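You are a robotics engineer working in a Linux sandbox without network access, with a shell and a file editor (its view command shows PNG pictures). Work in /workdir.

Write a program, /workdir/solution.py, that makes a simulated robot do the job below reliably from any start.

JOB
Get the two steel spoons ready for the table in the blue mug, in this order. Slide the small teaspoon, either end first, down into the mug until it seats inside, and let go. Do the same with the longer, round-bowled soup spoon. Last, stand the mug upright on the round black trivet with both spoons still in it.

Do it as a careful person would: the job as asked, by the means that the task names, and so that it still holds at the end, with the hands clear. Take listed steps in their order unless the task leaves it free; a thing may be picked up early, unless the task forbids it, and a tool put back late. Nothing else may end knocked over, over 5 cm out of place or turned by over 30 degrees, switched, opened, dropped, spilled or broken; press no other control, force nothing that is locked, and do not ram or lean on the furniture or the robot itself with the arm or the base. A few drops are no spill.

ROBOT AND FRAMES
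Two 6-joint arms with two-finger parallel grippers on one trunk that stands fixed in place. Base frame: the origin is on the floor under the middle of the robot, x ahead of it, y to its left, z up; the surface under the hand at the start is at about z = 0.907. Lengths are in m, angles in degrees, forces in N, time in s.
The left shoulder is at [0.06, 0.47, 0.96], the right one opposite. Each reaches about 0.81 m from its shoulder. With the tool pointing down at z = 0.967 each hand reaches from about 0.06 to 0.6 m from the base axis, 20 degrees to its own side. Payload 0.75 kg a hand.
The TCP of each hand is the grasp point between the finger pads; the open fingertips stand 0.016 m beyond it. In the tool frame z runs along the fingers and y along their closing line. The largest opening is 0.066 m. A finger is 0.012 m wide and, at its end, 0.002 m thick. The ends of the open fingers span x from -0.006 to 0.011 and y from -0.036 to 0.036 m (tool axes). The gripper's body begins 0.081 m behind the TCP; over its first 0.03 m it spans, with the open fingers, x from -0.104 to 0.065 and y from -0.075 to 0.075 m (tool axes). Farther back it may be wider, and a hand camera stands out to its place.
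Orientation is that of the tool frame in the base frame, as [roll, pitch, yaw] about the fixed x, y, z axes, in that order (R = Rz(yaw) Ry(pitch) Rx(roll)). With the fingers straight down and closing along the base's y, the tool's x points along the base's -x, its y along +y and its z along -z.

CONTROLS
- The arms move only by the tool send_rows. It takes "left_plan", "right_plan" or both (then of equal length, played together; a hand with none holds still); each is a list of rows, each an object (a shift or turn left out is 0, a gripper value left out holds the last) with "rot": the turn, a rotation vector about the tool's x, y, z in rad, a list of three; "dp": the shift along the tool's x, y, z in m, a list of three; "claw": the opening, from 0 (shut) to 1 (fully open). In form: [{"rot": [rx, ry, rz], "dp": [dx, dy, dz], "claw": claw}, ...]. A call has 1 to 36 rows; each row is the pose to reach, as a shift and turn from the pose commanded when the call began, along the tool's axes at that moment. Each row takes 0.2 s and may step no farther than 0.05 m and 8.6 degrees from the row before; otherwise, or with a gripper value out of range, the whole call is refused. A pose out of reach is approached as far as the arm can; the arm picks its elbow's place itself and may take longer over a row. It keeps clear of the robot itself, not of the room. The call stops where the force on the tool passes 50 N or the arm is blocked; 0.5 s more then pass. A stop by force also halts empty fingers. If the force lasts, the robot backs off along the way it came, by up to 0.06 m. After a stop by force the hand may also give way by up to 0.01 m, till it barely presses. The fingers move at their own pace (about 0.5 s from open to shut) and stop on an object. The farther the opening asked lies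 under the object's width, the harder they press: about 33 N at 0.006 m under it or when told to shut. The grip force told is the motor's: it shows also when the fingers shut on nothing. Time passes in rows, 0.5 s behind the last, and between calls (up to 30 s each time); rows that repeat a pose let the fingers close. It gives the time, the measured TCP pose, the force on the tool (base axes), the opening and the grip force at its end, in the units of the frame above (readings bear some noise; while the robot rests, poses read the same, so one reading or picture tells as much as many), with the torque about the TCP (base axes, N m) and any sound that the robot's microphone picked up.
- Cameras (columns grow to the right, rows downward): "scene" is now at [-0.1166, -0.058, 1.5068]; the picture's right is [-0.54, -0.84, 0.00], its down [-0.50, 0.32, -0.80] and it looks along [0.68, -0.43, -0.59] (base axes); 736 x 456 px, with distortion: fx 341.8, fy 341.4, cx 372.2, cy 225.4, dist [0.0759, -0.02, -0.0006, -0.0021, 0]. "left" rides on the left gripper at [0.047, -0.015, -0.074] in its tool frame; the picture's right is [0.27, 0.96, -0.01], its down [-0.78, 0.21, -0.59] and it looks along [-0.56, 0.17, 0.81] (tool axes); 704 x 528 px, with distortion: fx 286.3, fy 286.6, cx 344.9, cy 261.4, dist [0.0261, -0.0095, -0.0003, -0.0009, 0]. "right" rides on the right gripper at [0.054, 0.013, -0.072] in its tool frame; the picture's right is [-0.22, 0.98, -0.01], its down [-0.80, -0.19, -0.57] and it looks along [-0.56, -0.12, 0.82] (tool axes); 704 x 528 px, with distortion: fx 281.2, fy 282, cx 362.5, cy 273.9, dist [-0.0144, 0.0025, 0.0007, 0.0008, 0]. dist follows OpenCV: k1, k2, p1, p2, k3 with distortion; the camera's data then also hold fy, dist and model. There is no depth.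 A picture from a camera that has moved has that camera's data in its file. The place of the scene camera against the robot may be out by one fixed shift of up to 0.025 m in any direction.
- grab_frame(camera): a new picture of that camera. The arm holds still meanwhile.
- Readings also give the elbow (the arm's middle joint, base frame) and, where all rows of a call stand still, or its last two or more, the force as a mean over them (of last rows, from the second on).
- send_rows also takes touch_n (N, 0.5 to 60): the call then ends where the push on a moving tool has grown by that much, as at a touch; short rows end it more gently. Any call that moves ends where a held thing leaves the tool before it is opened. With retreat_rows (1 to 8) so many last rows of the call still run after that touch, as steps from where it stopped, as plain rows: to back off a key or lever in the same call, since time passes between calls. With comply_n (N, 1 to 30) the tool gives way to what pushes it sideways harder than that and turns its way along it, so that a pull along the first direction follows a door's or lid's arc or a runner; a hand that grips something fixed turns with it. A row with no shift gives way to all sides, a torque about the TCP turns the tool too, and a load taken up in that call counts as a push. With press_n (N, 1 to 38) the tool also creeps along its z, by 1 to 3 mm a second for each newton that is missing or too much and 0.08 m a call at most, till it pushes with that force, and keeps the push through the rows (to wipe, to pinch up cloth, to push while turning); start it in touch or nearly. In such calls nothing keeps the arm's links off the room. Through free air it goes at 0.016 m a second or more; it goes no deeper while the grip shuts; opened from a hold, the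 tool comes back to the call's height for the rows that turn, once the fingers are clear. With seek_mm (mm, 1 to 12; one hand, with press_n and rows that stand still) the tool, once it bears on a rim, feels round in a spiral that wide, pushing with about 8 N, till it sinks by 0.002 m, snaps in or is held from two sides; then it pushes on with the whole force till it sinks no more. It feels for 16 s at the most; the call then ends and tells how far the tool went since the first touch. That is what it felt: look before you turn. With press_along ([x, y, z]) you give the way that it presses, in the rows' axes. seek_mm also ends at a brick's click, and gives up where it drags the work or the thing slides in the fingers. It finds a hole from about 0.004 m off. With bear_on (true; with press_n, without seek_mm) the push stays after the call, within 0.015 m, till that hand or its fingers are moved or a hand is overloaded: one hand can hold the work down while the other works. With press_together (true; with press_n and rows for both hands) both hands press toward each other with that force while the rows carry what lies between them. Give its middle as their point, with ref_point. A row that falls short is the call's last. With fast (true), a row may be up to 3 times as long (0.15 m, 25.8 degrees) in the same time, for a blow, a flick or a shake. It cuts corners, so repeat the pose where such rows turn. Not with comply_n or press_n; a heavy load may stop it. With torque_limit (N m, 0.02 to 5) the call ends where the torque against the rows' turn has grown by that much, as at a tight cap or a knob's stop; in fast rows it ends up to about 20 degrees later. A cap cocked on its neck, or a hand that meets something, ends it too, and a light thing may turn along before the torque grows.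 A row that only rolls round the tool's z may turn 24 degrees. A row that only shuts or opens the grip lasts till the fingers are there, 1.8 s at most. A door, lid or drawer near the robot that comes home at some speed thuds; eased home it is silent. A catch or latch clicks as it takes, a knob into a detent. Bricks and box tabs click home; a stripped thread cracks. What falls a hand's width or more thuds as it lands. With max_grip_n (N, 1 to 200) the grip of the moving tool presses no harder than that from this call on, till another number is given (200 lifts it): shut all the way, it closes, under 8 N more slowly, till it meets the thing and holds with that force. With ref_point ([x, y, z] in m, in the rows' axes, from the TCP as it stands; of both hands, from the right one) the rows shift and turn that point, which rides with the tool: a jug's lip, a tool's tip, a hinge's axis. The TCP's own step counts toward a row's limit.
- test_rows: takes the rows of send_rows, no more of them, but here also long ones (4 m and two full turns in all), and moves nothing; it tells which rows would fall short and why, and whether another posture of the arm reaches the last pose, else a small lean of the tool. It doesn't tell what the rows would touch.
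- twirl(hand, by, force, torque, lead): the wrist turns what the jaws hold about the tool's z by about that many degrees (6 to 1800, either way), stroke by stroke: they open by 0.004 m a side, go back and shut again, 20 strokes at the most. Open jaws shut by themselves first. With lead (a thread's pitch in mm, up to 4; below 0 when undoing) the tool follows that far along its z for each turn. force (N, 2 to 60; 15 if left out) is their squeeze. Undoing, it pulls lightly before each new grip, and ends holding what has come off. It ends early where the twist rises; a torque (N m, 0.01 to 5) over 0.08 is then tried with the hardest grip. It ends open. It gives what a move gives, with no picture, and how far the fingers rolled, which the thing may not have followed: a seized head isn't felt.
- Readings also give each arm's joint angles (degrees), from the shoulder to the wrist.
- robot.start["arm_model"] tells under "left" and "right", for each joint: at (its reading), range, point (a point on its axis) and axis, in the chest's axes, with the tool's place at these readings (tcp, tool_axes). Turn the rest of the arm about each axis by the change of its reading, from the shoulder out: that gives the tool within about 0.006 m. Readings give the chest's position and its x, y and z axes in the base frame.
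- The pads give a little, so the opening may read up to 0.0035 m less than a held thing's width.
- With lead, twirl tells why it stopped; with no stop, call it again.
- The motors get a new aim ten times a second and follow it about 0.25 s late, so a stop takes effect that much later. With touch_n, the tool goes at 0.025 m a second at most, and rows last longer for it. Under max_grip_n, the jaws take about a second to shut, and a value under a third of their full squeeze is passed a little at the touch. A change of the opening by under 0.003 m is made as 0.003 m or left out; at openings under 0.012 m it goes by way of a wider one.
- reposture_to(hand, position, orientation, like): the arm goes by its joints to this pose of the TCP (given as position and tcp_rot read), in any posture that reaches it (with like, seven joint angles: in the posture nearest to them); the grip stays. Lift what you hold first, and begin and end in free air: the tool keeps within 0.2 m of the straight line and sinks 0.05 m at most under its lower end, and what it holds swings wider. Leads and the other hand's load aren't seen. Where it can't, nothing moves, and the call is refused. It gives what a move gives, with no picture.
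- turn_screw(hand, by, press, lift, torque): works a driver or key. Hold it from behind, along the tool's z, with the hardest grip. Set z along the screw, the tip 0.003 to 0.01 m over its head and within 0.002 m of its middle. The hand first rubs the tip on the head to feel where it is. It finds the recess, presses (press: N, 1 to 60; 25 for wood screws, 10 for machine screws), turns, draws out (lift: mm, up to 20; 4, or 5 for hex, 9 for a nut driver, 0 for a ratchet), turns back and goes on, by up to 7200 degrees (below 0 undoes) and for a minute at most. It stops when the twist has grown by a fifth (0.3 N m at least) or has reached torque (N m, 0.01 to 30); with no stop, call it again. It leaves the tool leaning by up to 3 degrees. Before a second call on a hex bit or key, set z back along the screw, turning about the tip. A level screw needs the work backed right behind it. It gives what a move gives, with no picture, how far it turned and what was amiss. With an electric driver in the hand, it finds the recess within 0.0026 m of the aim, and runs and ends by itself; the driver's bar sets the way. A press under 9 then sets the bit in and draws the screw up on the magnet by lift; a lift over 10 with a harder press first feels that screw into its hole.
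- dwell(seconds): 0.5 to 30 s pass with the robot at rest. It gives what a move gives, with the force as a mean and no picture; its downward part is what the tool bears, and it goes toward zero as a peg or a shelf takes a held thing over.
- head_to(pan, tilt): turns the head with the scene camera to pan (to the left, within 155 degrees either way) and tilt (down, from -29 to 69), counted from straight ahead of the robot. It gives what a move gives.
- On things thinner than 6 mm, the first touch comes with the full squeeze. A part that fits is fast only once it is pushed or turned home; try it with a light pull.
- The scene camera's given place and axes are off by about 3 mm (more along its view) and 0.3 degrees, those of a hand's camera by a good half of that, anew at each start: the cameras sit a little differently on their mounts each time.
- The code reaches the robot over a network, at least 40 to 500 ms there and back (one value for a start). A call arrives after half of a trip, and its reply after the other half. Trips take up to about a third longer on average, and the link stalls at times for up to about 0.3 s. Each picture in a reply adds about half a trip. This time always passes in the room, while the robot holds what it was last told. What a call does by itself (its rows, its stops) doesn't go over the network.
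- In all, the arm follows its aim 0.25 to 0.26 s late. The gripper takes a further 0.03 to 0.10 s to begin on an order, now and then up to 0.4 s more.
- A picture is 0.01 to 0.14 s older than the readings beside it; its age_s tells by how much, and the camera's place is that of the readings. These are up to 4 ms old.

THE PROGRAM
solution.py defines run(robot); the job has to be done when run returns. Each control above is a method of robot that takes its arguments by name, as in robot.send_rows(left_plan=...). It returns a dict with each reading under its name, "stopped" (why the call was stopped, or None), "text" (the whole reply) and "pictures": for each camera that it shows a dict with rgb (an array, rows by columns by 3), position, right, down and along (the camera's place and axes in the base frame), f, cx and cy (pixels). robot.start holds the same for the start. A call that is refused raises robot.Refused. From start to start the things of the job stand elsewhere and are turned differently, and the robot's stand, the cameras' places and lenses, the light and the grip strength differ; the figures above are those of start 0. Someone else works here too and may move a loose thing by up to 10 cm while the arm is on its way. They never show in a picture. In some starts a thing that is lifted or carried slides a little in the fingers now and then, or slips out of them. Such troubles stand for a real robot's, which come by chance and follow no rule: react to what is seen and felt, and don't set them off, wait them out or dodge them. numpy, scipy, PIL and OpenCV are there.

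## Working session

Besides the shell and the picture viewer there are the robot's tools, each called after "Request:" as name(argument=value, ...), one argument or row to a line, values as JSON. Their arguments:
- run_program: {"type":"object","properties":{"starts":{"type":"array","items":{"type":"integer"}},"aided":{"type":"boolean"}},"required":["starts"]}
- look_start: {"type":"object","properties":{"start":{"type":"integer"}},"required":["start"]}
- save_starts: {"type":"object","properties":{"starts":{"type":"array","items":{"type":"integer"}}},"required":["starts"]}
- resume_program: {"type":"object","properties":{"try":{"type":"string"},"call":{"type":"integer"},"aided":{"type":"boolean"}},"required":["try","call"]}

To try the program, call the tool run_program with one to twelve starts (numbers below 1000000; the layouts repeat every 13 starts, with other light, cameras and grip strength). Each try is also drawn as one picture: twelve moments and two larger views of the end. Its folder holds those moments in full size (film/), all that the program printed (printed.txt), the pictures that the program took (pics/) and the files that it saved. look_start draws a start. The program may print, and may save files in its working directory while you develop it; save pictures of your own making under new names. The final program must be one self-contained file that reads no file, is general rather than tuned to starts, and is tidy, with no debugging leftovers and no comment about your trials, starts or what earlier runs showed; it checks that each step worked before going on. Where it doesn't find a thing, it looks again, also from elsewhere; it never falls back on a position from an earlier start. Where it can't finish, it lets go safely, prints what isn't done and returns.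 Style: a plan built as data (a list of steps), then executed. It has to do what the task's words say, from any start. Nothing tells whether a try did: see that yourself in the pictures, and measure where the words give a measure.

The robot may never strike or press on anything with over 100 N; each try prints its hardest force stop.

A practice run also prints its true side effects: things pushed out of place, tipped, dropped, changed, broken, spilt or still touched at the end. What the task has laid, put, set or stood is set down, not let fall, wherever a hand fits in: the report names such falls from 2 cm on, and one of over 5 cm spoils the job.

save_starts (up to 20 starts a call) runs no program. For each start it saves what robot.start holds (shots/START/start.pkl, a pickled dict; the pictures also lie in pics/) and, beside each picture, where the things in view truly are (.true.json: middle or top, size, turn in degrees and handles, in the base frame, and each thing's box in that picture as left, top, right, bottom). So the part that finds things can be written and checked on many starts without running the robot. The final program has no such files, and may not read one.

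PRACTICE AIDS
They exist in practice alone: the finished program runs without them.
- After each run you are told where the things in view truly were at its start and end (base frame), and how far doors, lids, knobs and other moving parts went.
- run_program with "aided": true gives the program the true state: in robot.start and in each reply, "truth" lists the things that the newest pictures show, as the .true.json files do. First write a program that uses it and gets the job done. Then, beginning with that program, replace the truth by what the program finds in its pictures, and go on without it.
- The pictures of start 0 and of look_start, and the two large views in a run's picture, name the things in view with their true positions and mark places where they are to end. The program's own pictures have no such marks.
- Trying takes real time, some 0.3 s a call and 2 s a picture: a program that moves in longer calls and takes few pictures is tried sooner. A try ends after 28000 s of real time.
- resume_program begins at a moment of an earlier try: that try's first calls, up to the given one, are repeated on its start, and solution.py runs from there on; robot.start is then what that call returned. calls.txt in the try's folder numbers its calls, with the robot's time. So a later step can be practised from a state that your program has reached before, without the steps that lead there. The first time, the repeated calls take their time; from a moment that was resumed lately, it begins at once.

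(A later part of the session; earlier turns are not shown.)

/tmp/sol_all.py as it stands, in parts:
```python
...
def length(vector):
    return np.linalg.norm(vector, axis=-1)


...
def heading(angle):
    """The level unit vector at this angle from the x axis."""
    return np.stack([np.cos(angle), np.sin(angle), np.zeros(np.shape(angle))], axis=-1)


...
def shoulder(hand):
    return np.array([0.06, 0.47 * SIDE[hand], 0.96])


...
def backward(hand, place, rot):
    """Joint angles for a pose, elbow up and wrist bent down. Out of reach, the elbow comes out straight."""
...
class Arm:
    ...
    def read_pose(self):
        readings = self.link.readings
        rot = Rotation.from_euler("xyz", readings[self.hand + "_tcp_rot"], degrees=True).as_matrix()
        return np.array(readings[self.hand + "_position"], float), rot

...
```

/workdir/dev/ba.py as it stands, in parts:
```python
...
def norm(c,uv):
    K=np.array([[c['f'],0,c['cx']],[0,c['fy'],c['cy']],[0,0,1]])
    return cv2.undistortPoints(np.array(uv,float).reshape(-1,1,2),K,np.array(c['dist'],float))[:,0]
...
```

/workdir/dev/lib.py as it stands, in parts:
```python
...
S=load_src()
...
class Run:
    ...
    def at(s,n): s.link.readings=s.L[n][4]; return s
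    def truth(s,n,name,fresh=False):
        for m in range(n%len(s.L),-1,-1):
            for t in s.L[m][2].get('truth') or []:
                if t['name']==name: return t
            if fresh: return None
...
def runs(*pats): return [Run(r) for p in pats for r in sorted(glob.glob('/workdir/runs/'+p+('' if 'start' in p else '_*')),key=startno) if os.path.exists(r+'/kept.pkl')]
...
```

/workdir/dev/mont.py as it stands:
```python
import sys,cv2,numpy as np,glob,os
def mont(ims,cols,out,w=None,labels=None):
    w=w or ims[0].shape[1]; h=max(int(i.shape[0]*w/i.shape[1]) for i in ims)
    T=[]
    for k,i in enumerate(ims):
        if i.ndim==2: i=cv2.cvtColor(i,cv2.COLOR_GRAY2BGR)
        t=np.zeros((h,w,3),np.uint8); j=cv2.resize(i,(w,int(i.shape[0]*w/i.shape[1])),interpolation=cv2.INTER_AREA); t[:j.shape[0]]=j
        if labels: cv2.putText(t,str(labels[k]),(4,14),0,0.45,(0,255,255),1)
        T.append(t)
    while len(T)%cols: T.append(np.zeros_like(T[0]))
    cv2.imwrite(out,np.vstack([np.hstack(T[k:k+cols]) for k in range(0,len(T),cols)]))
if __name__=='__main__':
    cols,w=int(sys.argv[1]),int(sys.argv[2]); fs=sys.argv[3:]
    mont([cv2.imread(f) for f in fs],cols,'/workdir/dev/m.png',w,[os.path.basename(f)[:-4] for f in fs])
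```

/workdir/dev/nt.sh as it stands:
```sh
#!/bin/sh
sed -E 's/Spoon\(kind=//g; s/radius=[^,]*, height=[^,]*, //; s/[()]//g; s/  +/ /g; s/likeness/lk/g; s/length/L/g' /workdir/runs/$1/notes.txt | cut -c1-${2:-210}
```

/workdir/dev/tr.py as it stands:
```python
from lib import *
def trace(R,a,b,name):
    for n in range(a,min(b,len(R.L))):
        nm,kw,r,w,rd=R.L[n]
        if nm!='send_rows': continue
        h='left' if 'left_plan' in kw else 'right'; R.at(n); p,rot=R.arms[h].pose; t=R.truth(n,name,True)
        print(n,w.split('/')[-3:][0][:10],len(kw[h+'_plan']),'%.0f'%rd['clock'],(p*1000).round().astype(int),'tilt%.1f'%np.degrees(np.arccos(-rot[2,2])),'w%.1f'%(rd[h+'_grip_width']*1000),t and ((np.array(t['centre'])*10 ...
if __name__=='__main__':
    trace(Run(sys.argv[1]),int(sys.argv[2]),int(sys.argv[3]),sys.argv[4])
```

View /workdir/dev/m.png

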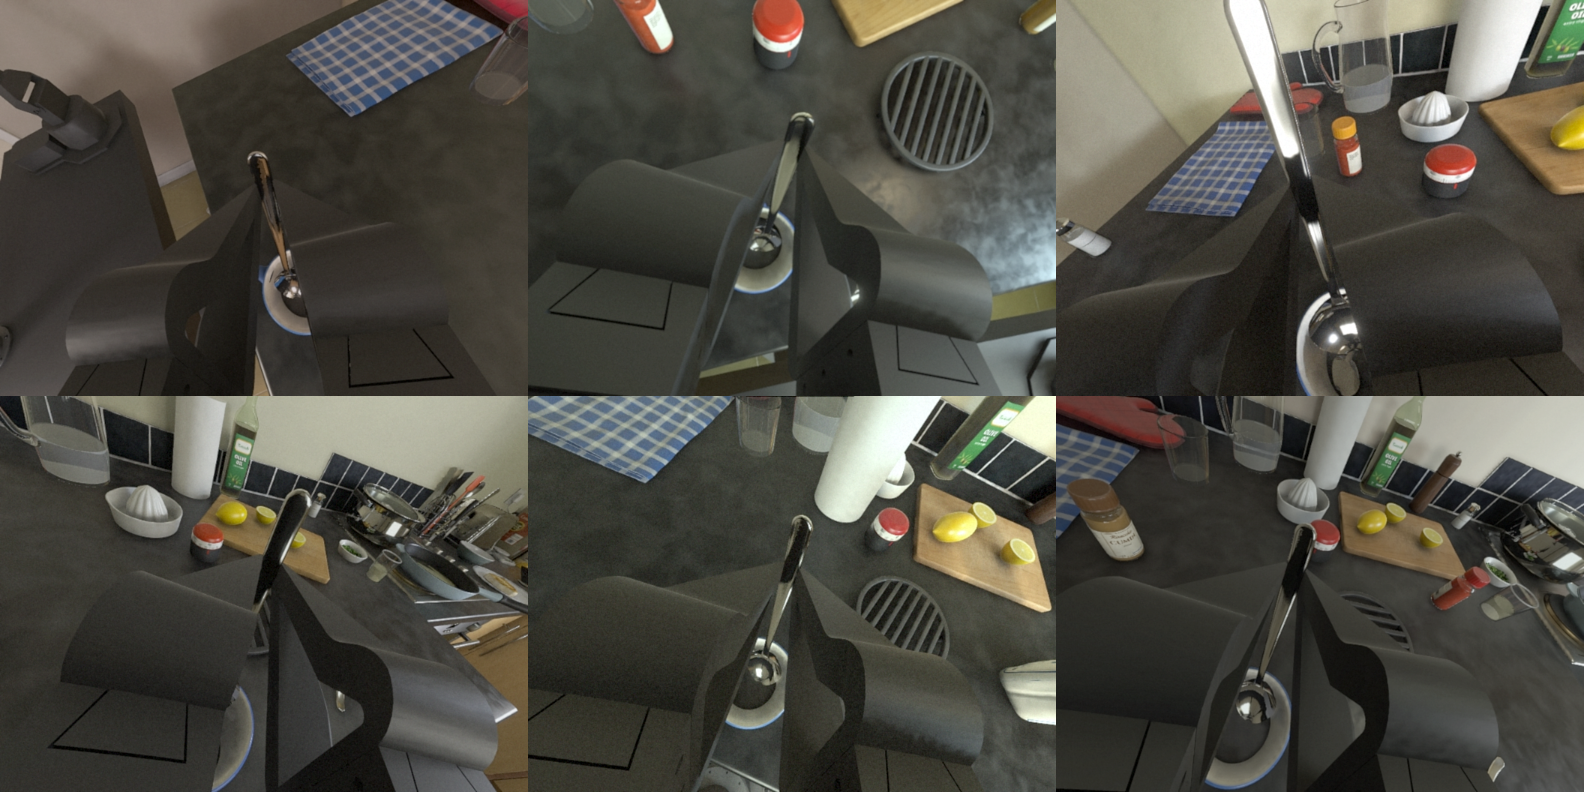

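```bash
cd /workdir/dev; cat > gr.py <<'E'
from lib import *
# every spoon grasp: lift of the fingers before shutting, offsets, result, later roll
for R in runs(*sys.argv[1:]):
    for n,(nm,kw,r,w,rd) in enumerate(R.L):
        for h in S.SIDE:
            if kw.get(h+'_plan',[{}])[0].get('claw')==0 and 'pick_up' in w:
                p,rot=R.at(n).arms[h].pose; t=min((R.truth(n-1,x) for x in('teaspoon','soup spoon')),key=lambda t:np.linalg.norm(p-t['centre']))
                y=np.radians(t['yaw']); d=p-t['centre']; z=[R.L[i][4][h+'_position'][2] for i in range(n-22,n+1)]
                later=[]
                for i in range(n+1,n+14):
                    if R.L[i][4][h+'_grip_width']>0.015: break
                    if R.L[i][0]=='send_rows': later.append(f"{R.L[i][4][h+'_grip_width']*1000:.1f}")
                later=[a for a,b in zip(later,[None]+later) if a!=b]
                print(f"{R.name[1:3]}.{R.name[9:]:3s}{n:4d} {h[0]} {t['name'][:3]} r{S.length((p-S.shoulder(h))[:2]):.2f} tool{np.degrees(np.arccos(-rot[2,2]))*np.sign(rot[:,2]@S.heading(y)):4.0f} sh{.5-d@S.heading(y)/t['size'][0]:.2f} lat{d@S.heading(y+np.pi/2)*1000:3.0f} skew{np.degrees(np.arcsin(rot[:,1]@S.heading(y))):3.0f} ytilt{np.degrees(np.arcsin(rot[2,1])):4.1f} up{(z[-2]-min(z))*1000:.1f}>{(z[-1]-min(z))*1000:.1f} tilt{t['tilt']}>{R.truth(n,t['name'])['tilt']}>{R.truth(n+1,t['name'])['tilt']} w{rd[h+'_grip_width']*1000:.1f} F{rd[h+'_grip_force']:.0f} then",*later)
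E
python3 gr.py 018 019; python3 tr.py 019_start37 70 99 mug | cut -c1-120; ./nt.sh 019_start37 | head -12
```

```text
18.0    99 r tea r0.53 tool  20 sh0.75 lat  1 skew -0 ytilt-1.7 up0.6>0.2 tilt0>0>2 w6.8 F33 then 6.8 6.7
18.0   151 r sou r0.26 tool  20 sh0.65 lat  2 skew -0 ytilt 0.3 up0.2>0.1 tilt0>0>1 w7.5 F33 then 7.5
18.2   157 l tea r0.38 tool  21 sh0.73 lat -0 skew -1 ytilt-0.1 up0.0>0.0 tilt13>13>14 w6.8 F22 then 6.8 6.4
18.2   222 r sou r0.39 tool  10 sh0.63 lat -4 skew -1 ytilt 0.5 up0.1>0.3 tilt0>1>13 w8.4 F22 then 0.0
18.2   254 r sou r0.39 tool  10 sh0.63 lat -1 skew -1 ytilt 0.6 up0.4>0.2 tilt13>13>12 w8.0 F22 then 8.0
18.5    90 l tea r0.73 tool -50 sh0.42 lat -1 skew 38 ytilt 0.0 up0.6>1.0 tilt18>38>47 w9.4 F24 then 7.6 7.4
18.5   141 l tea r0.50 tool  10 sh0.70 lat  3 skew  0 ytilt 0.1 up2.1>2.1 tilt0>0>1 w7.1 F24 then 7.1
18.5   282 r sou r0.37 tool  11 sh0.62 lat  3 skew -2 ytilt 0.4 up0.2>0.4 tilt13>13>12 w8.5 F24 then 8.5
18.6    93 l tea r0.61 tool -30 sh0.60 lat  8 skew -5 ytilt-0.6 up3.6>3.6 tilt0>4>5 w5.3 F33 then 0.0
18.6   134 l tea r0.61 tool -30 sh0.62 lat  6 skew -5 ytilt-0.2 up0.1>0.1 tilt5>5>3 w5.7 F32 then 5.7 5.5
18.6   188 l tea r0.39 tool  20 sh0.68 lat  5 skew  0 ytilt-0.3 up0.9>0.7 tilt0>0>1 w6.3 F33 then 6.3
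18.6   248 r sou r0.49 tool  -0 sh0.69 lat  3 skew -1 ytilt 0.3 up0.0>0.0 tilt0>0>2 w8.8 F32 then 8.8
18.8    93 l tea r0.61 tool -21 sh0.58 lat -3 skew 10 ytilt 0.9 up3.0>5.5 tilt0>88>18 w1.8 F28 then
18.8   124 l tea r0.61 tool -25 sh0.58 lat -2 skew 21 ytilt 0.3 up1.7>1.9 tilt18>87>18 w1.6 F28 then
18.8   155 l tea r0.61 tool -25 sh0.57 lat -4 skew 18 ytilt-0.3 up0.4>0.1 tilt18>86>18 w1.6 F28 then
18.8   186 l tea r0.62 tool -25 sh0.59 lat -3 skew 24 ytilt-0.5 up0.5>0.4 tilt18>2>3 w5.9 F28 then 5.9
18.8   249 l tea r0.45 tool  19 sh0.76 lat -7 skew  1 ytilt-2.0 up1.2>1.1 tilt5>5>7 w6.8 F28 then 6.8
18.8   308 r sou r0.38 tool   9 sh0.63 lat  3 skew  1 ytilt 0.4 up0.2>0.0 tilt0>2>3 w7.4 F28 then 7.4
18.9   185 r tea r0.62 tool  30 sh0.57 lat -2 skew -7 ytilt 0.1 up0.1>0.1 tilt0>0>1 w6.1 F33 then 6.1 6.0
18.9   246 r sou r0.47 tool  30 sh0.74 lat -3 skew  5 ytilt-0.0 up0.7>0.5 tilt0>2>3 w9.2 F33 then 9.2 9.0 8.7 8.2
18.10   89 l tea r0.56 tool  20 sh0.70 lat -3 skew -5 ytilt 0.8 up3.2>3.3 tilt0>0>1 w6.3 F21 then 6.3 6.6
18.10  151 r sou r0.43 tool   0 sh0.60 lat  3 skew -5 ytilt-0.3 up0.0>0.1 tilt0>5>6 w7.3 F21 then 7.3 0.0
18.10  183 r sou r0.57 tool -11 sh0.61 lat  3 skew  4 ytilt 0.5 up4.0>4.3 tilt0>3>2 w7.9 F21 then 7.6
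18.12   95 l tea r0.64 tool -26 sh0.56 lat  8 skew  5 ytilt 0.2 up0.5>0.5 tilt0>6>12 w5.4 F33 then 6.8 5.4
18.12  149 l tea r0.49 tool  20 sh0.80 lat  3 skew -1 ytilt-0.7 up4.6>4.5 tilt0>0>0 w0.0 F26 then
18.12  183 l tea r0.47 tool -25 sh0.42 lat  1 skew -1 ytilt 0.5 up0.0>0.0 tilt0>9>11 w4.4 F33 then 4.4
18.12  234 l tea r0.49 tool  19 sh0.79 lat  3 skew -0 ytilt-0.9 up5.6>4.8 tilt0>0>0 w0.0 F26 then
18.12  267 l tea r0.47 tool -25 sh0.43 lat  2 skew  0 ytilt 0.4 up0.1>0.0 tilt0>8>9 w4.4 F33 then 4.4 4.8 4.4 4.8
18.12  322 l tea r0.49 tool  19 sh0.80 lat  4 skew -0 ytilt-1.4 up5.3>4.5 tilt5>5>5 w0.0 F26 then
18.12  356 l tea r0.47 tool -25 sh0.43 lat  2 skew -0 ytilt 0.6 up0.5>0.4 tilt5>7>8 w4.8 F33 then 4.8 4.4 4.8
18.12  410 l tea r0.47 tool -25 sh0.43 lat  0 skew  1 ytilt-0.2 up0.2>0.4 tilt5>15>18 w4.4 F33 then 4.4 0.0
18.12  442 l tea r0.49 tool  20 sh0.79 lat  3 skew -2 ytilt-0.5 up4.6>3.2 tilt13>1>18 w0.0 F26 then
18.12  477 l tea r0.48 tool -25 sh0.43 lat  0 skew  1 ytilt 0.4 up0.3>0.3 tilt18>17>19 w4.4 F33 then 4.4
18.12  531 l tea r0.49 tool  19 sh0.81 lat  3 skew  2 ytilt-0.8 up3.5>3.5 tilt18>3>3 w0.0 F26 then
18.12  564 l tea r0.50 tool  20 sh0.80 lat  4 skew -1 ytilt-0.5 up3.2>3.2 tilt3>5>5 w0.0 F25 then
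18.12  597 l tea r0.50 tool  20 sh0.79 lat  4 skew -0 ytilt-0.7 up2.6>2.2 tilt5>4>18 w6.8 F33 then 0.0
18.12  626 l tea r0.51 tool  10 sh0.78 lat  5 skew  2 ytilt-0.6 up3.7>3.7 tilt18>18>18 w0.0 F26 then
19.12   92 l tea r0.62 tool -27 sh0.45 lat  4 skew  6 ytilt 0.3 up0.3>0.7 tilt0>13>12 w4.1 F33 then 4.1 5.8 0.0
19.12  131 l tea r0.64 tool -27 sh0.46 lat  6 skew  7 ytilt 0.1 up0.3>0.3 tilt13>19>31 w4.1 F33 then 3.7
19.12  184 l tea r0.50 tool  19 sh0.77 lat -2 skew -1 ytilt-2.7 up2.0>2.0 tilt13>4>4 w6.5 F33 then 6.5
19.12  272 r sou r0.44 tool  13 sh0.73 lat  4 skew -1 ytilt 0.1 up0.3>0.0 tilt0>0>4 w8.8 F33 then 9.5 0.0
19.12  314 r sou r0.45 tool  23 sh0.71 lat  7 skew  3 ytilt 0.3 up0.3>0.3 tilt17>17>17 w8.2 F33 then 8.2
19.27  144 l tea r0.40 tool  29 sh0.71 lat  8 skew  0 ytilt-1.2 up2.3>1.8 tilt0>1>2 w6.7 F33 then 6.7
19.27  219 r sou r0.55 tool  -1 sh0.65 lat -0 skew -1 ytilt-0.3 up2.6>2.6 tilt0>0>1 w9.0 F33 then 9.0
19.29   92 l tea r0.48 tool -25 sh0.47 lat -3 skew -1 ytilt-0.2 up0.3>0.3 tilt0>4>3 w5.1 F20 then 5.1
19.29  150 l tea r0.46 tool  20 sh0.80 lat -9 skew  1 ytilt 0.4 up0.2>0.0 tilt5>8>7 w7.0 F20 then 7.0
19.29  226 r sou r0.51 tool  10 sh0.69 lat  0 skew  1 ytilt-0.1 up0.0>0.0 tilt0>0>2 w8.2 F20 then 8.2
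19.30   94 l tea r0.46 tool  30 sh0.79 lat -5 skew -1 ytilt-0.4 up0.8>1.3 tilt0>0>1 w6.5 F33 then 6.5
19.30  166 r sou r0.28 tool  10 sh0.68 lat  4 skew  1 ytilt 0.8 up0.4>0.2 tilt0>0>1 w7.7 F33 then 7.7
19.31   94 l tea r0.73 tool -51 sh0.42 lat  2 skew 36 ytilt 2.9 up0.4>0.2 tilt18>89>93 w5.0 F23 then 4.7
19.31  147 l tea r0.49 tool  11 sh0.75 lat -4 skew  3 ytilt-2.3 up0.3>0.2 tilt18>18>19 w7.0 F23 then 7.0 1.8 1.5
19.31  218 l tea r0.44 tool  11 sh0.75 lat -3 skew  2 ytilt-2.3 up0.2>0.1 tilt5>4>5 w7.5 F23 then 7.5 0.0
19.31  253 l tea r0.44 tool  11 sh0.72 lat -2 skew -1 ytilt-2.1 up0.3>0.3 tilt13>13>11 w7.0 F23 then 7.0 1.8 0.0
19.31  297 l tea r0.62 tool -33 sh0.45 lat  9 skew 13 ytilt-0.4 up0.1>0.0 tilt18>93>18 w2.2 F23 then
19.31  337 l tea r0.63 tool -47 sh0.45 lat 12 skew-23 ytilt 0.9 up0.4>0.4 tilt18>90>5 w2.2 F23 then
19.31  376 l tea r0.64 tool -48 sh0.46 lat 11 skew-25 ytilt 0.7 up0.1>0.7 tilt18>91>18 w2.2 F22 then
19.31  419 l tea r0.66 tool -48 sh0.59 lat  9 skew-25 ytilt 1.1 up0.3>0.1 tilt18>92>13 w2.0 F23 then
19.31  466 l tea r0.65 tool -48 sh0.48 lat 13 skew-20 ytilt 0.9 up0.4>0.4 tilt13>92>18 w2.2 F23 then
19.33   93 l tea r0.45 tool -25 sh0.42 lat  2 skew -0 ytilt-0.2 up0.1>0.2 tilt0>4>4 w4.0 F32 then 4.0
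19.33  154 l tea r0.44 tool  29 sh0.72 lat  1 skew  2 ytilt 1.5 up3.0>3.0 tilt0>2>0 w6.0 F33 then 6.0
19.33  214 r sou r0.41 tool  20 sh0.64 lat  2 skew -1 ytilt-0.0 up0.4>0.3 tilt0>0>2 w7.5 F33 then 7.5 7.3
19.34   94 l tea r0.60 tool -20 sh0.42 lat -7 skew  5 ytilt 0.3 up0.0>0.1 tilt0>1>2 w4.3 F27 then 4.3
19.34  157 l tea r0.46 tool  19 sh0.73 lat -8 skew -0 ytilt-1.5 up2.9>3.8 tilt0>2>26 w6.6 F27 then 6.6
19.37  127 l tea r0.51 tool   0 sh0.69 lat  3 skew -4 ytilt-0.1 up0.2>0.0 tilt0>1>1 w7.5 F33 then 7.5
19.37  204 r sou r0.43 tool  10 sh0.60 lat  2 skew  1 ytilt-0.3 up0.0>0.0 tilt0>1>2 w8.3 F33 then 8.3
70 take_mug 24 144 [ 530   11 1100] tilt44.4 w66.0 ([574, 22, 969], 919, 129.0, 0)  
72 settle 6 146 [ 546   -8 1056] tilt45.3 w66.0 ([574, 22, 969], 919, 129.0, 0)  
73 settle 1 148 [ 546  -10 1044] tilt44.7 w66.0 ([574, 22, 969], 919, 129.0, 0)  
75 move_mug 3 150 [ 545  -10 1040] tilt44.4 w28.1 ([574, 22, 969], 919, 129.0, 0)  
76 settle 1 151 [ 545   -9 1042] tilt44.4 w28.1 ([574, 22, 969], 919, 129.0, 0)  
77 settle 1 152 [ 546  -10 1037] tilt44.4 w28.1 ([574, 22, 969], 919, 129.0, 0)  
78 settle 2 153 [ 545   -8 1039] tilt43.9 w28.1 ([574, 22, 969], 919, 129.0, 0)  
79 settle 1 155 [ 545   -9 1049] tilt44.9 w28.1 ([574, 22, 969], 919, 129.0, 0)  
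80 creep 2 156 [ 547  -11 1045] tilt45.7 w28.1 ([574, 22, 969], 919, 129.0, 0)  
81 creep 2 157 [ 547  -14 1040] tilt46.2 w28.1 ([574, 22, 969], 919, 129.0, 0)  
82 creep 3 159 [ 548  -14 1034] tilt46.0 w28.1 ([574, 22, 969], 919, 129.0, 0)  
83 settle 2 160 [ 550  -17 1016] tilt45.0 w28.1 ([574, 22, 969], 919, 129.0, 0)  
84 move_mug 3 162 [ 550  -18 1016] tilt45.0 w6.3 ([572, 20, 969], 918, 128.0, 1)  
85 settle 4 163 [ 551  -18 1038] tilt44.3 w6.1 ([572, 20, 991], 939, 128.0, 1)  
86 settle 4 165 [ 528  -33 1017] tilt42.1 w6.0 ([550, 6, 971], 919, 127.0, 2)  
87 settle 5 166 [ 528  -34 1017] tilt42.4 w6.0 ([550, 5, 970], 918, 127.0, 1) stopped in row 4 (left hand): the force on
stopped in row 4 (left h
88 settle 5 168 [ 527  -33 1044] tilt43.9 w6.0 ([550, 4, 997], 946, 127.0, 1)  tops so far: 1, the hardest at 50 N
89 settle 4 170 [ 515  -41 1017] tilt41.5 w6.0 ([537, -2, 971], 918, 127.0, 2) stopped in row 4 (left hand): the force o
stopped in row 4 (left h
90 sink 1 171 [ 516  -41 1017] tilt41.7 w6.0 ([538, -2, 971], 918, 127.0, 2)  tops so far: 2, the hardest at 50 N
91 sink 1 172 [ 518  -43 1016] tilt42.6 w6.0 ([540, -4, 970], 918, 127.0, 1)  tops so far: 2, the hardest at 50 N
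92 ease_off 1 173 [ 517  -43 1016] tilt42.6 w6.0 ([540, -4, 970], 918, 127.0, 1)  tops so far: 2, the hardest at 50 N
93 ease_off 1 174 [ 516  -42 1016] tilt42.1 w6.0 ([539, -3, 971], 918, 127.0, 2)  tops so far: 2, the hardest at 50 N
94 ease_off 1 175 [ 516  -42 1017] tilt41.5 w6.0 ([538, -3, 971], 918, 127.0, 2)  tops so far: 2, the hardest at 50 N
95 ease_off 1 176 [ 517  -43 1016] tilt41.7 w6.0 ([539, -4, 971], 918, 127.0, 2)  tops so far: 2, the hardest at 50 N
96 recover 3 178 [ 518  -43 1019] tilt42.0 w27.9 ([540, -3, 969], 919, 127.0, 0)  tops so far: 2, the hardest at 50 N
97 step_back 26 184 [ 295  335 1278] tilt43.2 w27.9 ([465, -49, 969], 919, 107.0, 0)  tops so far: 2, the hardest at 50 
98 recover 3 186 [ 294  335 1277] tilt43.0 w66.0 ([465, -49, 969], 919, 107.0, 0)  tops so far: 2, the hardest at 50 N
0 STEP find the mug, the trivet and both spoons
69 observe Mugfoot=[0.583, 0.004, 0.918], handle=2.181 [ 0.597 -0.197 0.936] [teaspoon, tip=[0.285, 0.12 , 0.918], yaw=2.670, L=0.151, lk=0.906, soup, tip=[ 0.573, -0.414, 0.918], yaw=-0.539, L=0.189, lk=0.837]
69 STEP bring the mug within easy reach
69 mug grip 3.957 MugGriphand='left', azimuth=-0.977, tilt=0.785, side=-1
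71 follow Mugfoot=[0.585, 0.003, 0.920], handle=2.181
74 follow Mugfoot=[0.583, 0.004, 0.921], handle=2.181
87 TROUBLE stopped in row 4 left hand: the force on the tool passed its limit at 50 N the readings are from after the stop; the commanded pose is now the measured one
101 observe Mugfoot=[ 0.469, -0.071, 0.918], handle=1.919 [ 0.597 -0.197 0.936] [teaspoon, tip=[0.285, 0.114 , 0.918], yaw=2.687, L=0.150, lk=0.881, soup, tip=[ 0.574, -0.414, 0.918], yaw=-0.529, L=0.192, lk=0.
101 STEP seat the teaspoon in the mug
101 grip 5.298 SpoonGriphand='left', back=0.109, tilt=0.0, roll=0.0, skew=0.087
103 refit teaspoon, tip=[0.279, 0.123, 0.918], yaw=2.662, L=0.150, lk=0.563
106 refit teaspoon, tip=[0.280, 0.122, 0.918], yaw=2.668, L=0.150, lk=0.536
```

```bash
cd /workdir/dev; cat > jm.py <<'E'
from lib import *
from scipy.spatial.transform import Rotation as Ro
def track(R,h):
    """per call: n, commanded joint rows, measured joints"""
    R.at(0); p,rot=R.arms[h].read_pose(); out=[]
    for n,(nm,kw,r,w,rd) in enumerate(R.L):
        if h+'_plan' not in kw: continue
        rows=kw[h+'_plan']; P=np.array([p]+[p+rot@np.array(x.get('dp',[0,0,0])) for x in rows]); Q=np.array([rot]+[rot@Ro.from_rotvec(x.get('rot',[0,0,0])).as_matrix() for x in rows])
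        R.at(n); pm,rm=R.arms[h].read_pose()
        out.append(dict(n=n,qc=S.backward(h,P,Q),qm=S.backward(h,pm,rm),pc=P[-1],pm=pm,w=w,stop=r['stopped'],F=np.array(rd[h+'_contact_force']),T=np.array(rd[h+'_wrist_torque']),t=rd['clock'],dt=rd['clock']-R.L[n-1][4]['clock']))
        p,rot=(pm,rm) if r['stopped'] else (P[-1],Q[-1])
    return out
if __name__=='__main__':
    R=Run(sys.argv[1]); T=track(R,sys.argv[2]); prev=None
    np.set_printoptions(precision=2,formatter={'float':lambda x:f'{x:5.2f}'})
    for e in T:
        if int(sys.argv[3])<=e['n']<int(sys.argv[4]): print(e['n'],e['w'].split('/')[-3:][0][:6].ljust(6),len(e['qc'])-1,'dc',np.degrees(e['qc'][-1]-e['qc'][0])[[0,1,2,4]],'dm',np.degrees(e['qm']-prev['qm'])[[0,1,2,4]],'err',np.degrees(e['qm']-e['qc'][-1])[[0,1,2,4]],'ez%.0f z%.0f F%.0f'%((e['pm']-e['pc'])[2]*1000,e['pm'][2]*1000,e['F'][2]))
        prev=e
E
python3 jm.py 019_start37 left 70 97; python3 jm.py 019_start34 left 130 159
```

```text
70 take_m 24 dc [-26.25 67.74 -48.07 -26.16] dm [-26.25 67.05 -46.74 -26.29] err [-0.04 -0.15  0.85  0.29] ez-5 z1104 F-11
72 settle 6 dc [-0.34  4.55  1.52 -6.56] dm [-0.35  5.17 -0.48 -5.57] err [-0.05  0.47 -1.16  1.27] ez-0 z1061 F2
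73 settle 1 dc [ 0.01 -0.45  1.66 -0.82] dm [ 0.00  0.17  1.94 -1.36] err [-0.07  1.08 -0.88  0.73] ez-8 z1048 F9
75 move_m 3 dc [ 0.00  0.00  0.00  0.00] dm [-0.02 -0.13  0.73 -0.31] err [-0.09  0.96 -0.15  0.43] ez-12 z1045 F-5
76 settle 1 dc [-0.02 -0.75  0.15 -0.05] dm [ 0.01  0.02 -0.46  0.44] err [-0.06  1.73 -0.77  0.92] ez-17 z1047 F-11
77 settle 1 dc [-0.02 -0.76  0.59 -0.48] dm [-0.00  0.08  0.88 -1.00] err [-0.04  2.57 -0.48  0.39] ez-28 z1042 F9
78 settle 2 dc [-0.02 -0.72 -0.52  0.63] dm [-0.01 -0.14 -0.27  0.88] err [-0.03  3.15 -0.23  0.64] ez-37 z1043 F-9
79 settle 1 dc [-0.01 -0.55 -0.28 -0.24] dm [-0.09 -0.35 -0.86  0.21] err [-0.10  3.34 -0.81  1.09] ez-37 z1053 F-1
80 creep  2 dc [-0.02  0.35  1.44 -1.83] dm [-0.05 -0.04  1.24 -1.99] err [-0.13  2.95 -1.01  0.93] ez-30 z1049 F9
81 creep  2 dc [-0.06  1.06  0.93 -1.23] dm [ 0.02  0.01  1.19 -1.47] err [-0.05  1.90 -0.76  0.70] ez-19 z1044 F9
82 creep  3 dc [-0.16  1.93  0.09 -0.99] dm [-0.18  0.21  0.57 -0.82] err [-0.07  0.18 -0.28  0.86] ez-3 z1039 F-5
83 settle 2 dc [ 0.02  1.94 -0.91  0.05] dm [-0.03  1.82 -0.30 -0.39] err [-0.12  0.06  0.34  0.42] ez-5 z1020 F-6
84 move_m 3 dc [ 0.00  0.00  0.00  0.00] dm [ 0.05  0.00  0.06 -0.09] err [-0.07  0.06  0.40  0.33] ez-5 z1020 F-0
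85 settle 4 dc [-0.01  2.50 -10.56  7.91] dm [ 0.02  2.79 -9.82  7.59] err [-0.04  0.35  1.14  0.00] ez-13 z1042 F-14
86 settle 4 dc [-2.84 -5.39  8.07 -3.83] dm [-2.80 -1.49  5.78 -2.57] err [ 0.01  4.26 -1.14  1.27] ez-46 z1021 F5
87 settle 5 dc [-0.04 -2.86  0.31 -0.34] dm [-0.09 -0.41  1.02 -0.92] err [-0.04  6.71 -0.44  0.70] ez-79 z1021 F7
88 settle 5 dc [-0.00 -0.64 -4.59  2.58] dm [ 0.02 -0.11 -4.40  3.07] err [ 0.02  0.52  0.18  0.48] ez-9 z1048 F-15
89 settle 4 dc [-2.91 -4.85  7.35 -4.06] dm [-1.40 -0.16  4.47 -2.13] err [ 1.53  5.21 -2.70  2.42] ez-47 z1021 F-14
90 sink   1 dc [ 0.00 -0.21  1.15 -0.94] dm [-0.03  0.18 -0.33 -0.01] err [-0.03  0.39 -1.49  0.93] ez4 z1021 F6
91 sink   1 dc [-0.00 -0.17  1.09 -0.90] dm [ 0.00 -0.18  0.91 -1.62] err [-0.03  0.38 -1.67  0.21] ez7 z1020 F15
92 ease_o 1 dc [ 0.00  0.12 -0.74  0.62] dm [-0.00 -0.06  0.11 -0.05] err [-0.03  0.21 -0.82 -0.46] ez5 z1020 F-2
93 ease_o 1 dc [ 0.00  0.15 -0.67  0.51] dm [-0.01  0.04 -0.34  0.80] err [-0.04  0.09 -0.49 -0.17] ez3 z1020 F-7
94 ease_o 1 dc [ 0.01  0.78 -1.84  1.05] dm [ 0.02  0.68 -1.59  1.53] err [-0.04 -0.01 -0.24  0.32] ez1 z1021 F-14
95 ease_o 1 dc [ 0.02  0.74 -1.05  0.31] dm [-0.04  0.34 -0.51 -0.06] err [-0.09 -0.42  0.31 -0.06] ez3 z1021 F-13
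96 recove 3 dc [ 0.00  0.00  0.00  0.00] dm [ 0.04  0.04 -0.48  0.13] err [-0.05 -0.38 -0.17  0.07] ez5 z1023 F-10
130 pick_u 31 dc [-32.22 57.42 -23.66  6.79] dm [-31.43 56.95 -23.55  6.69] err [-0.14 -0.42  1.45 -0.63] ez-3 z1030 F-9
132 settle 6 dc [ 1.34  1.00  8.77 -8.77] dm [ 1.19  1.16  7.87 -8.69] err [-0.29 -0.25  0.55 -0.55] ez-0 z978 F7
134 put_in 3 dc [ 0.00  0.00  0.00  0.00] dm [ 0.09  0.39 -0.06  0.12] err [-0.20  0.14  0.50 -0.42] ez-3 z975 F4
135 settle 3 dc [ 0.35 -1.15  6.97 -5.94] dm [ 0.22 -0.22  6.29 -5.52] err [-0.32  1.06 -0.18 -0.00] ez-7 z945 F4
136 settle 1 dc [ 0.13 -0.84  0.54 -0.36] dm [ 0.11  0.05  0.80 -0.51] err [-0.35  1.95  0.08 -0.15] ez-16 z941 F1
137 settle 1 dc [ 0.02 -0.84 -0.33  0.17] dm [ 0.12 -0.49  0.09  0.08] err [-0.24  2.31  0.49 -0.23] ez-20 z945 F-7
138 settle 1 dc [-0.10 -0.37 -0.38  0.07] dm [-0.01 -0.40 -0.03  0.08] err [-0.14  2.28  0.84 -0.22] ez-21 z948 F-8
139 sink   1 dc [-0.00  0.09  0.43 -0.50] dm [-0.00 -0.06  0.06 -0.15] err [-0.15  2.13  0.47  0.13] ez-18 z948 F-3
140 sink   1 dc [-0.00  0.10  0.42 -0.50] dm [ 0.03  0.10 -0.20 -0.27] err [-0.12  2.13 -0.15  0.35] ez-16 z948 F0
141 sink   1 dc [ 0.00  0.10  0.41 -0.49] dm [-0.02 -0.09  0.17 -0.53] err [-0.14  1.94 -0.39  0.31] ez-13 z947 F1
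142 sink   1 dc [ 0.00  0.11  0.40 -0.49] dm [ 0.00 -0.01  0.40 -0.51] err [-0.14  1.81 -0.39  0.30] ez-12 z945 F2
143 sink   1 dc [ 0.00  0.11  0.39 -0.49] dm [-0.00  0.01  0.75 -0.73] err [-0.14  1.71 -0.04  0.05] ez-13 z941 F2
144 sink   1 dc [-0.00  0.12  0.39 -0.49] dm [-0.03  0.01  0.49 -0.63] err [-0.17  1.60  0.06 -0.10] ez-13 z939 F2
145 sink   1 dc [-0.00  0.12  0.38 -0.48] dm [ 0.04 -0.03  0.30 -0.41] err [-0.13  1.45 -0.02 -0.02] ez-11 z937 F2
146 sink   1 dc [-0.00  0.13  0.37 -0.48] dm [ 0.03 -0.03  0.48 -0.54] err [-0.10  1.29  0.08 -0.08] ez-10 z935 F3
147 sink   1 dc [-0.00  0.13  0.36 -0.48] dm [-0.02 -0.01  0.83 -0.70] err [-0.12  1.15  0.55 -0.30] ez-11 z931 F2
148 sink   1 dc [ 0.00  0.14  0.36 -0.48] dm [-0.02  0.03  0.01 -0.11] err [-0.13  1.04  0.20  0.07] ez-9 z931 F7
149 sink   1 dc [ 0.00  0.14  0.35 -0.47] dm [-0.02 -0.01  0.02 -0.08] err [-0.15  0.89 -0.12  0.46] ez-6 z931 F8
150 sink   1 dc [ 0.00  0.15  0.34 -0.47] dm [-0.02 -0.30  0.46 -0.53] err [-0.17  0.43 -0.01  0.41] ez-2 z931 F12
151 ease_o 1 dc [ 0.00 -0.20 -0.46  0.63] dm [ 0.02  0.04 -0.07  0.10] err [-0.15  0.67  0.38 -0.13] ez-6 z931 F6
152 ease_o 1 dc [ 0.01 -0.08 -0.25  0.32] dm [-0.02 -0.03  0.05 -0.01] err [-0.18  0.73  0.68 -0.46] ez-8 z931 F2
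153 ease_o 1 dc [ 0.03 -0.05 -0.31  0.34] dm [-0.00 -0.02  0.03  0.13] err [-0.21  0.76  1.02 -0.67] ez-10 z931 F-3
154 ease_o 1 dc [ 0.03  0.07 -0.51  0.42] dm [-0.01  0.02 -0.20  0.49] err [-0.24  0.71  1.33 -0.60] ez-11 z932 F-6
155 ease_o 1 dc [ 0.04  0.46 -0.18 -0.27] dm [-0.01  0.03 -0.40  0.03] err [-0.29  0.28  1.11 -0.29] ez-7 z934 F-5
157 put_in 3 dc [ 0.00  0.00  0.00  0.00] dm [-0.00 -0.02 -0.17  0.04] err [-0.29  0.26  0.94 -0.26] ez-6 z934 F1
158 settle 4 dc [-0.55  0.74 -8.80  9.51] dm [-0.25  0.14 -8.23  9.02] err [ 0.01 -0.34  1.51 -0.75] ez-4 z976 F-6
```

```bash
cd /workdir; ls; wc -l src/*.py dev/*.py; cat build.sh; cat src/00_head.py src/10_kin.py src/20_arm.py
```

```text
build.sh
dev
old
pics
runs
shots
solution.py
src
start0
    21 src/00_head.py
   106 src/10_kin.py
   137 src/20_arm.py
   162 src/30_view.py
   156 src/40_mug.py
    53 src/45_counter.py
   235 src/50_flat.py
   300 src/60_plan.py
   177 src/70_job.py
   260 src/80_act.py
    46 src/90_run.py
    20 dev/acc.py
    82 dev/ba.py
    15 dev/chk.py
    24 dev/chk2.py
     8 dev/ed.py
    29 dev/ev.py
    26 dev/exp1.py
    16 dev/exp2.py
    37 dev/exp3.py
    28 dev/exp4.py
    26 dev/exp5.py
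    24 dev/exp6.py
    31 dev/exp_base.py
    28 dev/fit2.py
    36 dev/fit3.py
    14 dev/gr.py
    18 dev/jm.py
    29 dev/kin.py
    63 dev/learn.py
    68 dev/lib.py
    13 dev/mc.py
    20 dev/mf.py
    12 dev/mf2.py
    14 dev/mont.py
    48 dev/rec.py
     9 dev/sk.py
    12 dev/sk2.py
    10 dev/t1.py
    29 dev/t_cal.py
    14 dev/t_cnt.py
    18 dev/t_fit.py
    19 dev/t_flat.py
    11 dev/t_gl.py
    22 dev/t_ins.py
    11 dev/t_lean.py
    26 dev/t_mug.py
    15 dev/t_plan.py
    15 dev/t_st.py
    10 dev/t_tri.py
     9 dev/tr.py
  2612 total
#!/bin/sh
cd /workdir
if [ "$1" = final ]; then cat src/*.py | grep -v '#DEV$' > solution.py; else cat src/*.py dev/rec.py > solution.py; fi
python3 -m py_compile solution.py && wc -l solution.py; rm -rf __pycache__
"""Put the teaspoon, then the soup spoon, into the blue mug and stand the mug on the trivet.

Lengths are in metres and angles in radians; places are in the base frame unless a name says otherwise.
"""
from dataclasses import dataclass, replace
from itertools import combinations

import cv2
import numpy as np
from scipy import ndimage
from scipy.optimize import least_squares, minimize
from scipy.spatial.transform import Rotation

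DEG = np.pi / 180
UP = np.array([0.0, 0.0, 1.0])


class Trouble(Exception):
    """A step did not work; the message says what was seen or felt."""


# ---------------------------------------------------------------------------------------------- geometry

SIDE = {"left": 1.0, "right": -1.0}
UPPER_ARM, ELBOW_SET = np.hypot(0.06, 0.3), np.arctan2(0.06, 0.3)
FOREARM, HAND, FINGERTIP = 0.3, 0.2, 0.016
FULL_OPENING = 0.066
JOINT_MIN = np.array([-100, -95, 24, -165, 10, -170]) * DEG
JOINT_MAX = np.array([100, 67, 160, 165, 123, 170]) * DEG


def turn(axis, angle):
    """Rotation matrices about the x, y or z axis, for one angle or an array of them."""
    angle = np.asarray(angle, float)
    k = "xyz".index(axis)
    i, j = (k + 1) % 3, (k + 2) % 3
    matrix = np.zeros(angle.shape + (3, 3))
    matrix[..., k, k] = 1
    matrix[..., i, i] = matrix[..., j, j] = np.cos(angle)
    matrix[..., j, i] = np.sin(angle)
    matrix[..., i, j] = -np.sin(angle)
    return matrix


def inverse(rot):
    return np.swapaxes(rot, -1, -2)


def rotated(rot, vector):
    return (rot @ np.asarray(vector, float)[..., None])[..., 0]


def carried(place, rot, points):
    """Where points given in a pose's own axes are, for one pose or an array of them."""
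    return place[..., None, :] + points @ inverse(rot)


def length(vector):
    return np.linalg.norm(vector, axis=-1)


def unit(vector):
    return vector / np.maximum(length(vector), 1e-9)[..., None]


def heading(angle):
    """The level unit vector at this angle from the x axis."""
    return np.stack([np.cos(angle), np.sin(angle), np.zeros(np.shape(angle))], axis=-1)


def bearing(vector):
    return np.arctan2(vector[..., 1], vector[..., 0])


def wrapped(angle):
    return (angle + np.pi) % (2 * np.pi) - np.pi


def angle_between(rot_a, rot_b):
    return np.arccos(np.clip(((rot_a * rot_b).sum(axis=(-1, -2)) - 1) / 2, -1, 1))


def at_height(point, z):
    return np.array([point[0], point[1], z])


def every_mix(*choices):
    """All combinations of the choices, as one flat array for each."""
    return [grid.ravel() for grid in np.meshgrid(*choices, indexing="ij")]


def tool_axes(azimuth, tilt, roll=0.0):
    """The tool pointing `tilt` away from straight down, toward `azimuth`, rolled about its own z."""
    return turn("z", azimuth) @ turn("y", np.pi - tilt) @ turn("z", roll)


def shoulder(hand):
    return np.array([0.06, 0.47 * SIDE[hand], 0.96])


def nearer_hand(point):
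    return min(SIDE, key=lambda hand: length(shoulder(hand) - point))


def elbow(hand, joints):
    return shoulder(hand) + UPPER_ARM * (turn("z", joints[..., 0]) @ turn("y", joints[..., 1] + ELBOW_SET))[..., 2]


def forward(hand, joints):
    """TCP place and tool axes for six joint angles."""
    forearm = turn("z", joints[..., 0]) @ turn("y", joints[..., 1] + joints[..., 2])
    rot = forearm @ turn("z", joints[..., 3]) @ turn("y", joints[..., 4]) @ turn("z", joints[..., 5])
    return elbow(hand, joints) + FOREARM * forearm[..., 2] + HAND * rot[..., 2], rot


def backward(hand, place, rot):
    """Joint angles for a pose, elbow up and wrist bent down. Out of reach, the elbow comes out straight."""
    wrist = place - HAND * rot[..., 2] - shoulder(hand)
    span = np.clip(length(wrist), 0.05, UPPER_ARM + FOREARM - 1e-6)
    lean = np.arctan2(length(wrist[..., :2]), wrist[..., 2])
    upper = lean - np.arccos((UPPER_ARM**2 + span**2 - FOREARM**2) / (2 * UPPER_ARM * span)) - ELBOW_SET
    lower = lean + np.arccos((FOREARM**2 + span**2 - UPPER_ARM**2) / (2 * FOREARM * span))
    rest = inverse(turn("z", bearing(wrist)) @ turn("y", lower)) @ rot
    return np.stack([bearing(wrist), upper, lower - upper, bearing(rest[..., 2]),
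                     np.arccos(np.clip(rest[..., 2, 2], -1, 1)), np.arctan2(rest[..., 2, 1], -rest[..., 2, 0])], axis=-1)


# ---------------------------------------------------------------------------------------------- moving an arm

class Link:
    """The robot together with its newest readings."""

    def __init__(self, robot):
        self.robot = robot
        self.readings = dict(robot.start)

    def call(self, control, **arguments):
        try:
            reply = getattr(self.robot, control)(**arguments)
        except self.robot.Refused as refusal:
            raise Trouble(f"{control} was refused: {refusal}") from refusal
        self.readings.update(reply)
        return reply


class Arm:
    """One arm, moved by true poses: the readings are corrected by the joints' offsets.

    `load` is the thing in the fingers and the grip on it, if they hold one.
    """

    def __init__(self, link, hand):
        self.link, self.hand = link, hand
        self.offsets = np.zeros(6)
        self.commanded_rot = self.read_pose()[1]
        self.load = None

    def read_pose(self):
        readings = self.link.readings
        rot = Rotation.from_euler("xyz", readings[self.hand + "_tcp_rot"], degrees=True).as_matrix()
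        return np.array(readings[self.hand + "_position"], float), rot

    @property
    def joints(self):
        return backward(self.hand, *self.read_pose()) + self.offsets

    @property
    def pose(self):
        return forward(self.hand, self.joints)

    @property
    def opening(self):
        return self.link.readings[self.hand + "_grip_width"]

    @property
    def upward_force(self):
        return self.link.readings[self.hand + "_contact_force"][2]

    def send(self, rows):
        stopped = self.link.call("send_rows", **{self.hand + "_plan": rows})["stopped"]
        self.commanded_rot = self.commanded_rot @ Rotation.from_rotvec(rows[-1].get("rot", np.zeros(3))).as_matrix()
        if stopped or angle_between(self.commanded_rot, self.read_pose()[1]) > 12 * DEG:
            self.commanded_rot = self.read_pose()[1]
        if stopped:
            if "left the tool" in stopped:
                self.load = None
            raise Trouble(stopped)

    def follow(self, path, speed=0.15):
        """Follow a dense path of joint angles, easing in and out. The arm's present sag is kept made up for."""
        places, rots = forward(self.hand, path - self.offsets)
        effort = np.maximum(length(np.diff(places, axis=0)) / (0.2 * speed),
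                            angle_between(rots[:-1], rots[1:]) / min(7.5 * DEG, speed))
        effort = np.r_[0, np.cumsum(effort + 1e-9)]
        count = int(np.ceil(1.5 * effort[-1]))
        share = np.arange(1, count + 1) / count
        marks = effort[-1] * share**2 * (3 - 2 * share)
        stations = np.stack([np.interp(marks, effort, joint) for joint in path.T], axis=-1)
        place, sag = places[0], self.commanded_rot @ rots[0].T
        places, rots = forward(self.hand, stations - self.offsets)
        for part in np.array_split(np.arange(count), int(np.ceil(count / 36))):
            axes = self.commanded_rot
            shifts = (places[part] - place) @ axes
            turns = Rotation.from_matrix(axes.T @ sag @ rots[part]).as_rotvec()
            self.send([{"dp": dp.tolist(), "rot": rv.tolist()} for dp, rv in zip(shifts, turns)])
            place = places[part[-1]]

    def slide(self, place, rot=None, speed=0.08):
        """Go to a pose along a straight line."""
        here, axes = self.pose
        swing = Rotation.from_matrix(np.eye(3) if rot is None else rot @ axes.T).as_rotvec()
        share = np.linspace(0, 1, 21)[:, None]
        rots = Rotation.from_rotvec(share * swing).as_matrix() @ axes
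        self.follow(backward(self.hand, here + share * (place - here), rots), speed)

    def settle(self, place, rot, within=0.002, speed=0.08, tries=5):
        """Go to a pose and correct what the soft joints leave over."""
        for _ in range(tries):
            here, axes = self.pose
            if length(here - place) < within and angle_between(axes, rot) < within / 0.15:
                return
            self.slide(place, rot, speed)

    def creep(self, place, rot=None, step=0.012):
        """Go along a straight line in short steps, each of which corrects the one before."""
        start, axes = self.pose
        for share in np.linspace(0, 1, int(np.ceil(length(place - start) / step)) + 1)[1:]:
            station = start + share * (place - start)
            self.slide(station, axes if rot is None else rot)
            if length(self.pose[0] - station) > 0.02 + step:
                raise Trouble("something holds the hand back")

    def sink(self, lowest, highest, step=0.003, patience=3):
        """Go down in short steps till something holds the hand up, then ease off.

        The touch is awaited between two heights. Above them, a short halt is put down to the joints' friction.
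        """
        push = 0.0
        while (height := self.pose[0][2]) > lowest:
            self.slide(self.pose[0] - step * UP)
            push = np.clip(push + step - 3 * (height - self.pose[0][2]), 0, push + step)
            if push > (patience - 0.7 + 5 * (height > highest)) * step or (push > step / 2 and self.upward_force > 13):
                break
        if push > step / 2:
            self.ease_off(push)

    def ease_off(self, push, step=0.002):
        """Take the push off what the hand rests on, without lifting it clear."""
        rest = self.pose[0]
        for count in range(16):
            self.slide(at_height(rest, self.pose[0][2] + (step if count else push / 2)))
            if self.pose[0][2] > rest[2] + 0.0003:
                break
            rest[2] = min(rest[2], self.pose[0][2])
        self.slide(rest - 0.3 * count * step * UP)

    def set_jaws(self, opening):
        self.send([{"claw": float(min(opening / FULL_OPENING, 1.0))}] * 3)

    def let_go(self, opening):
        self.load = None
        self.set_jaws(opening)
```

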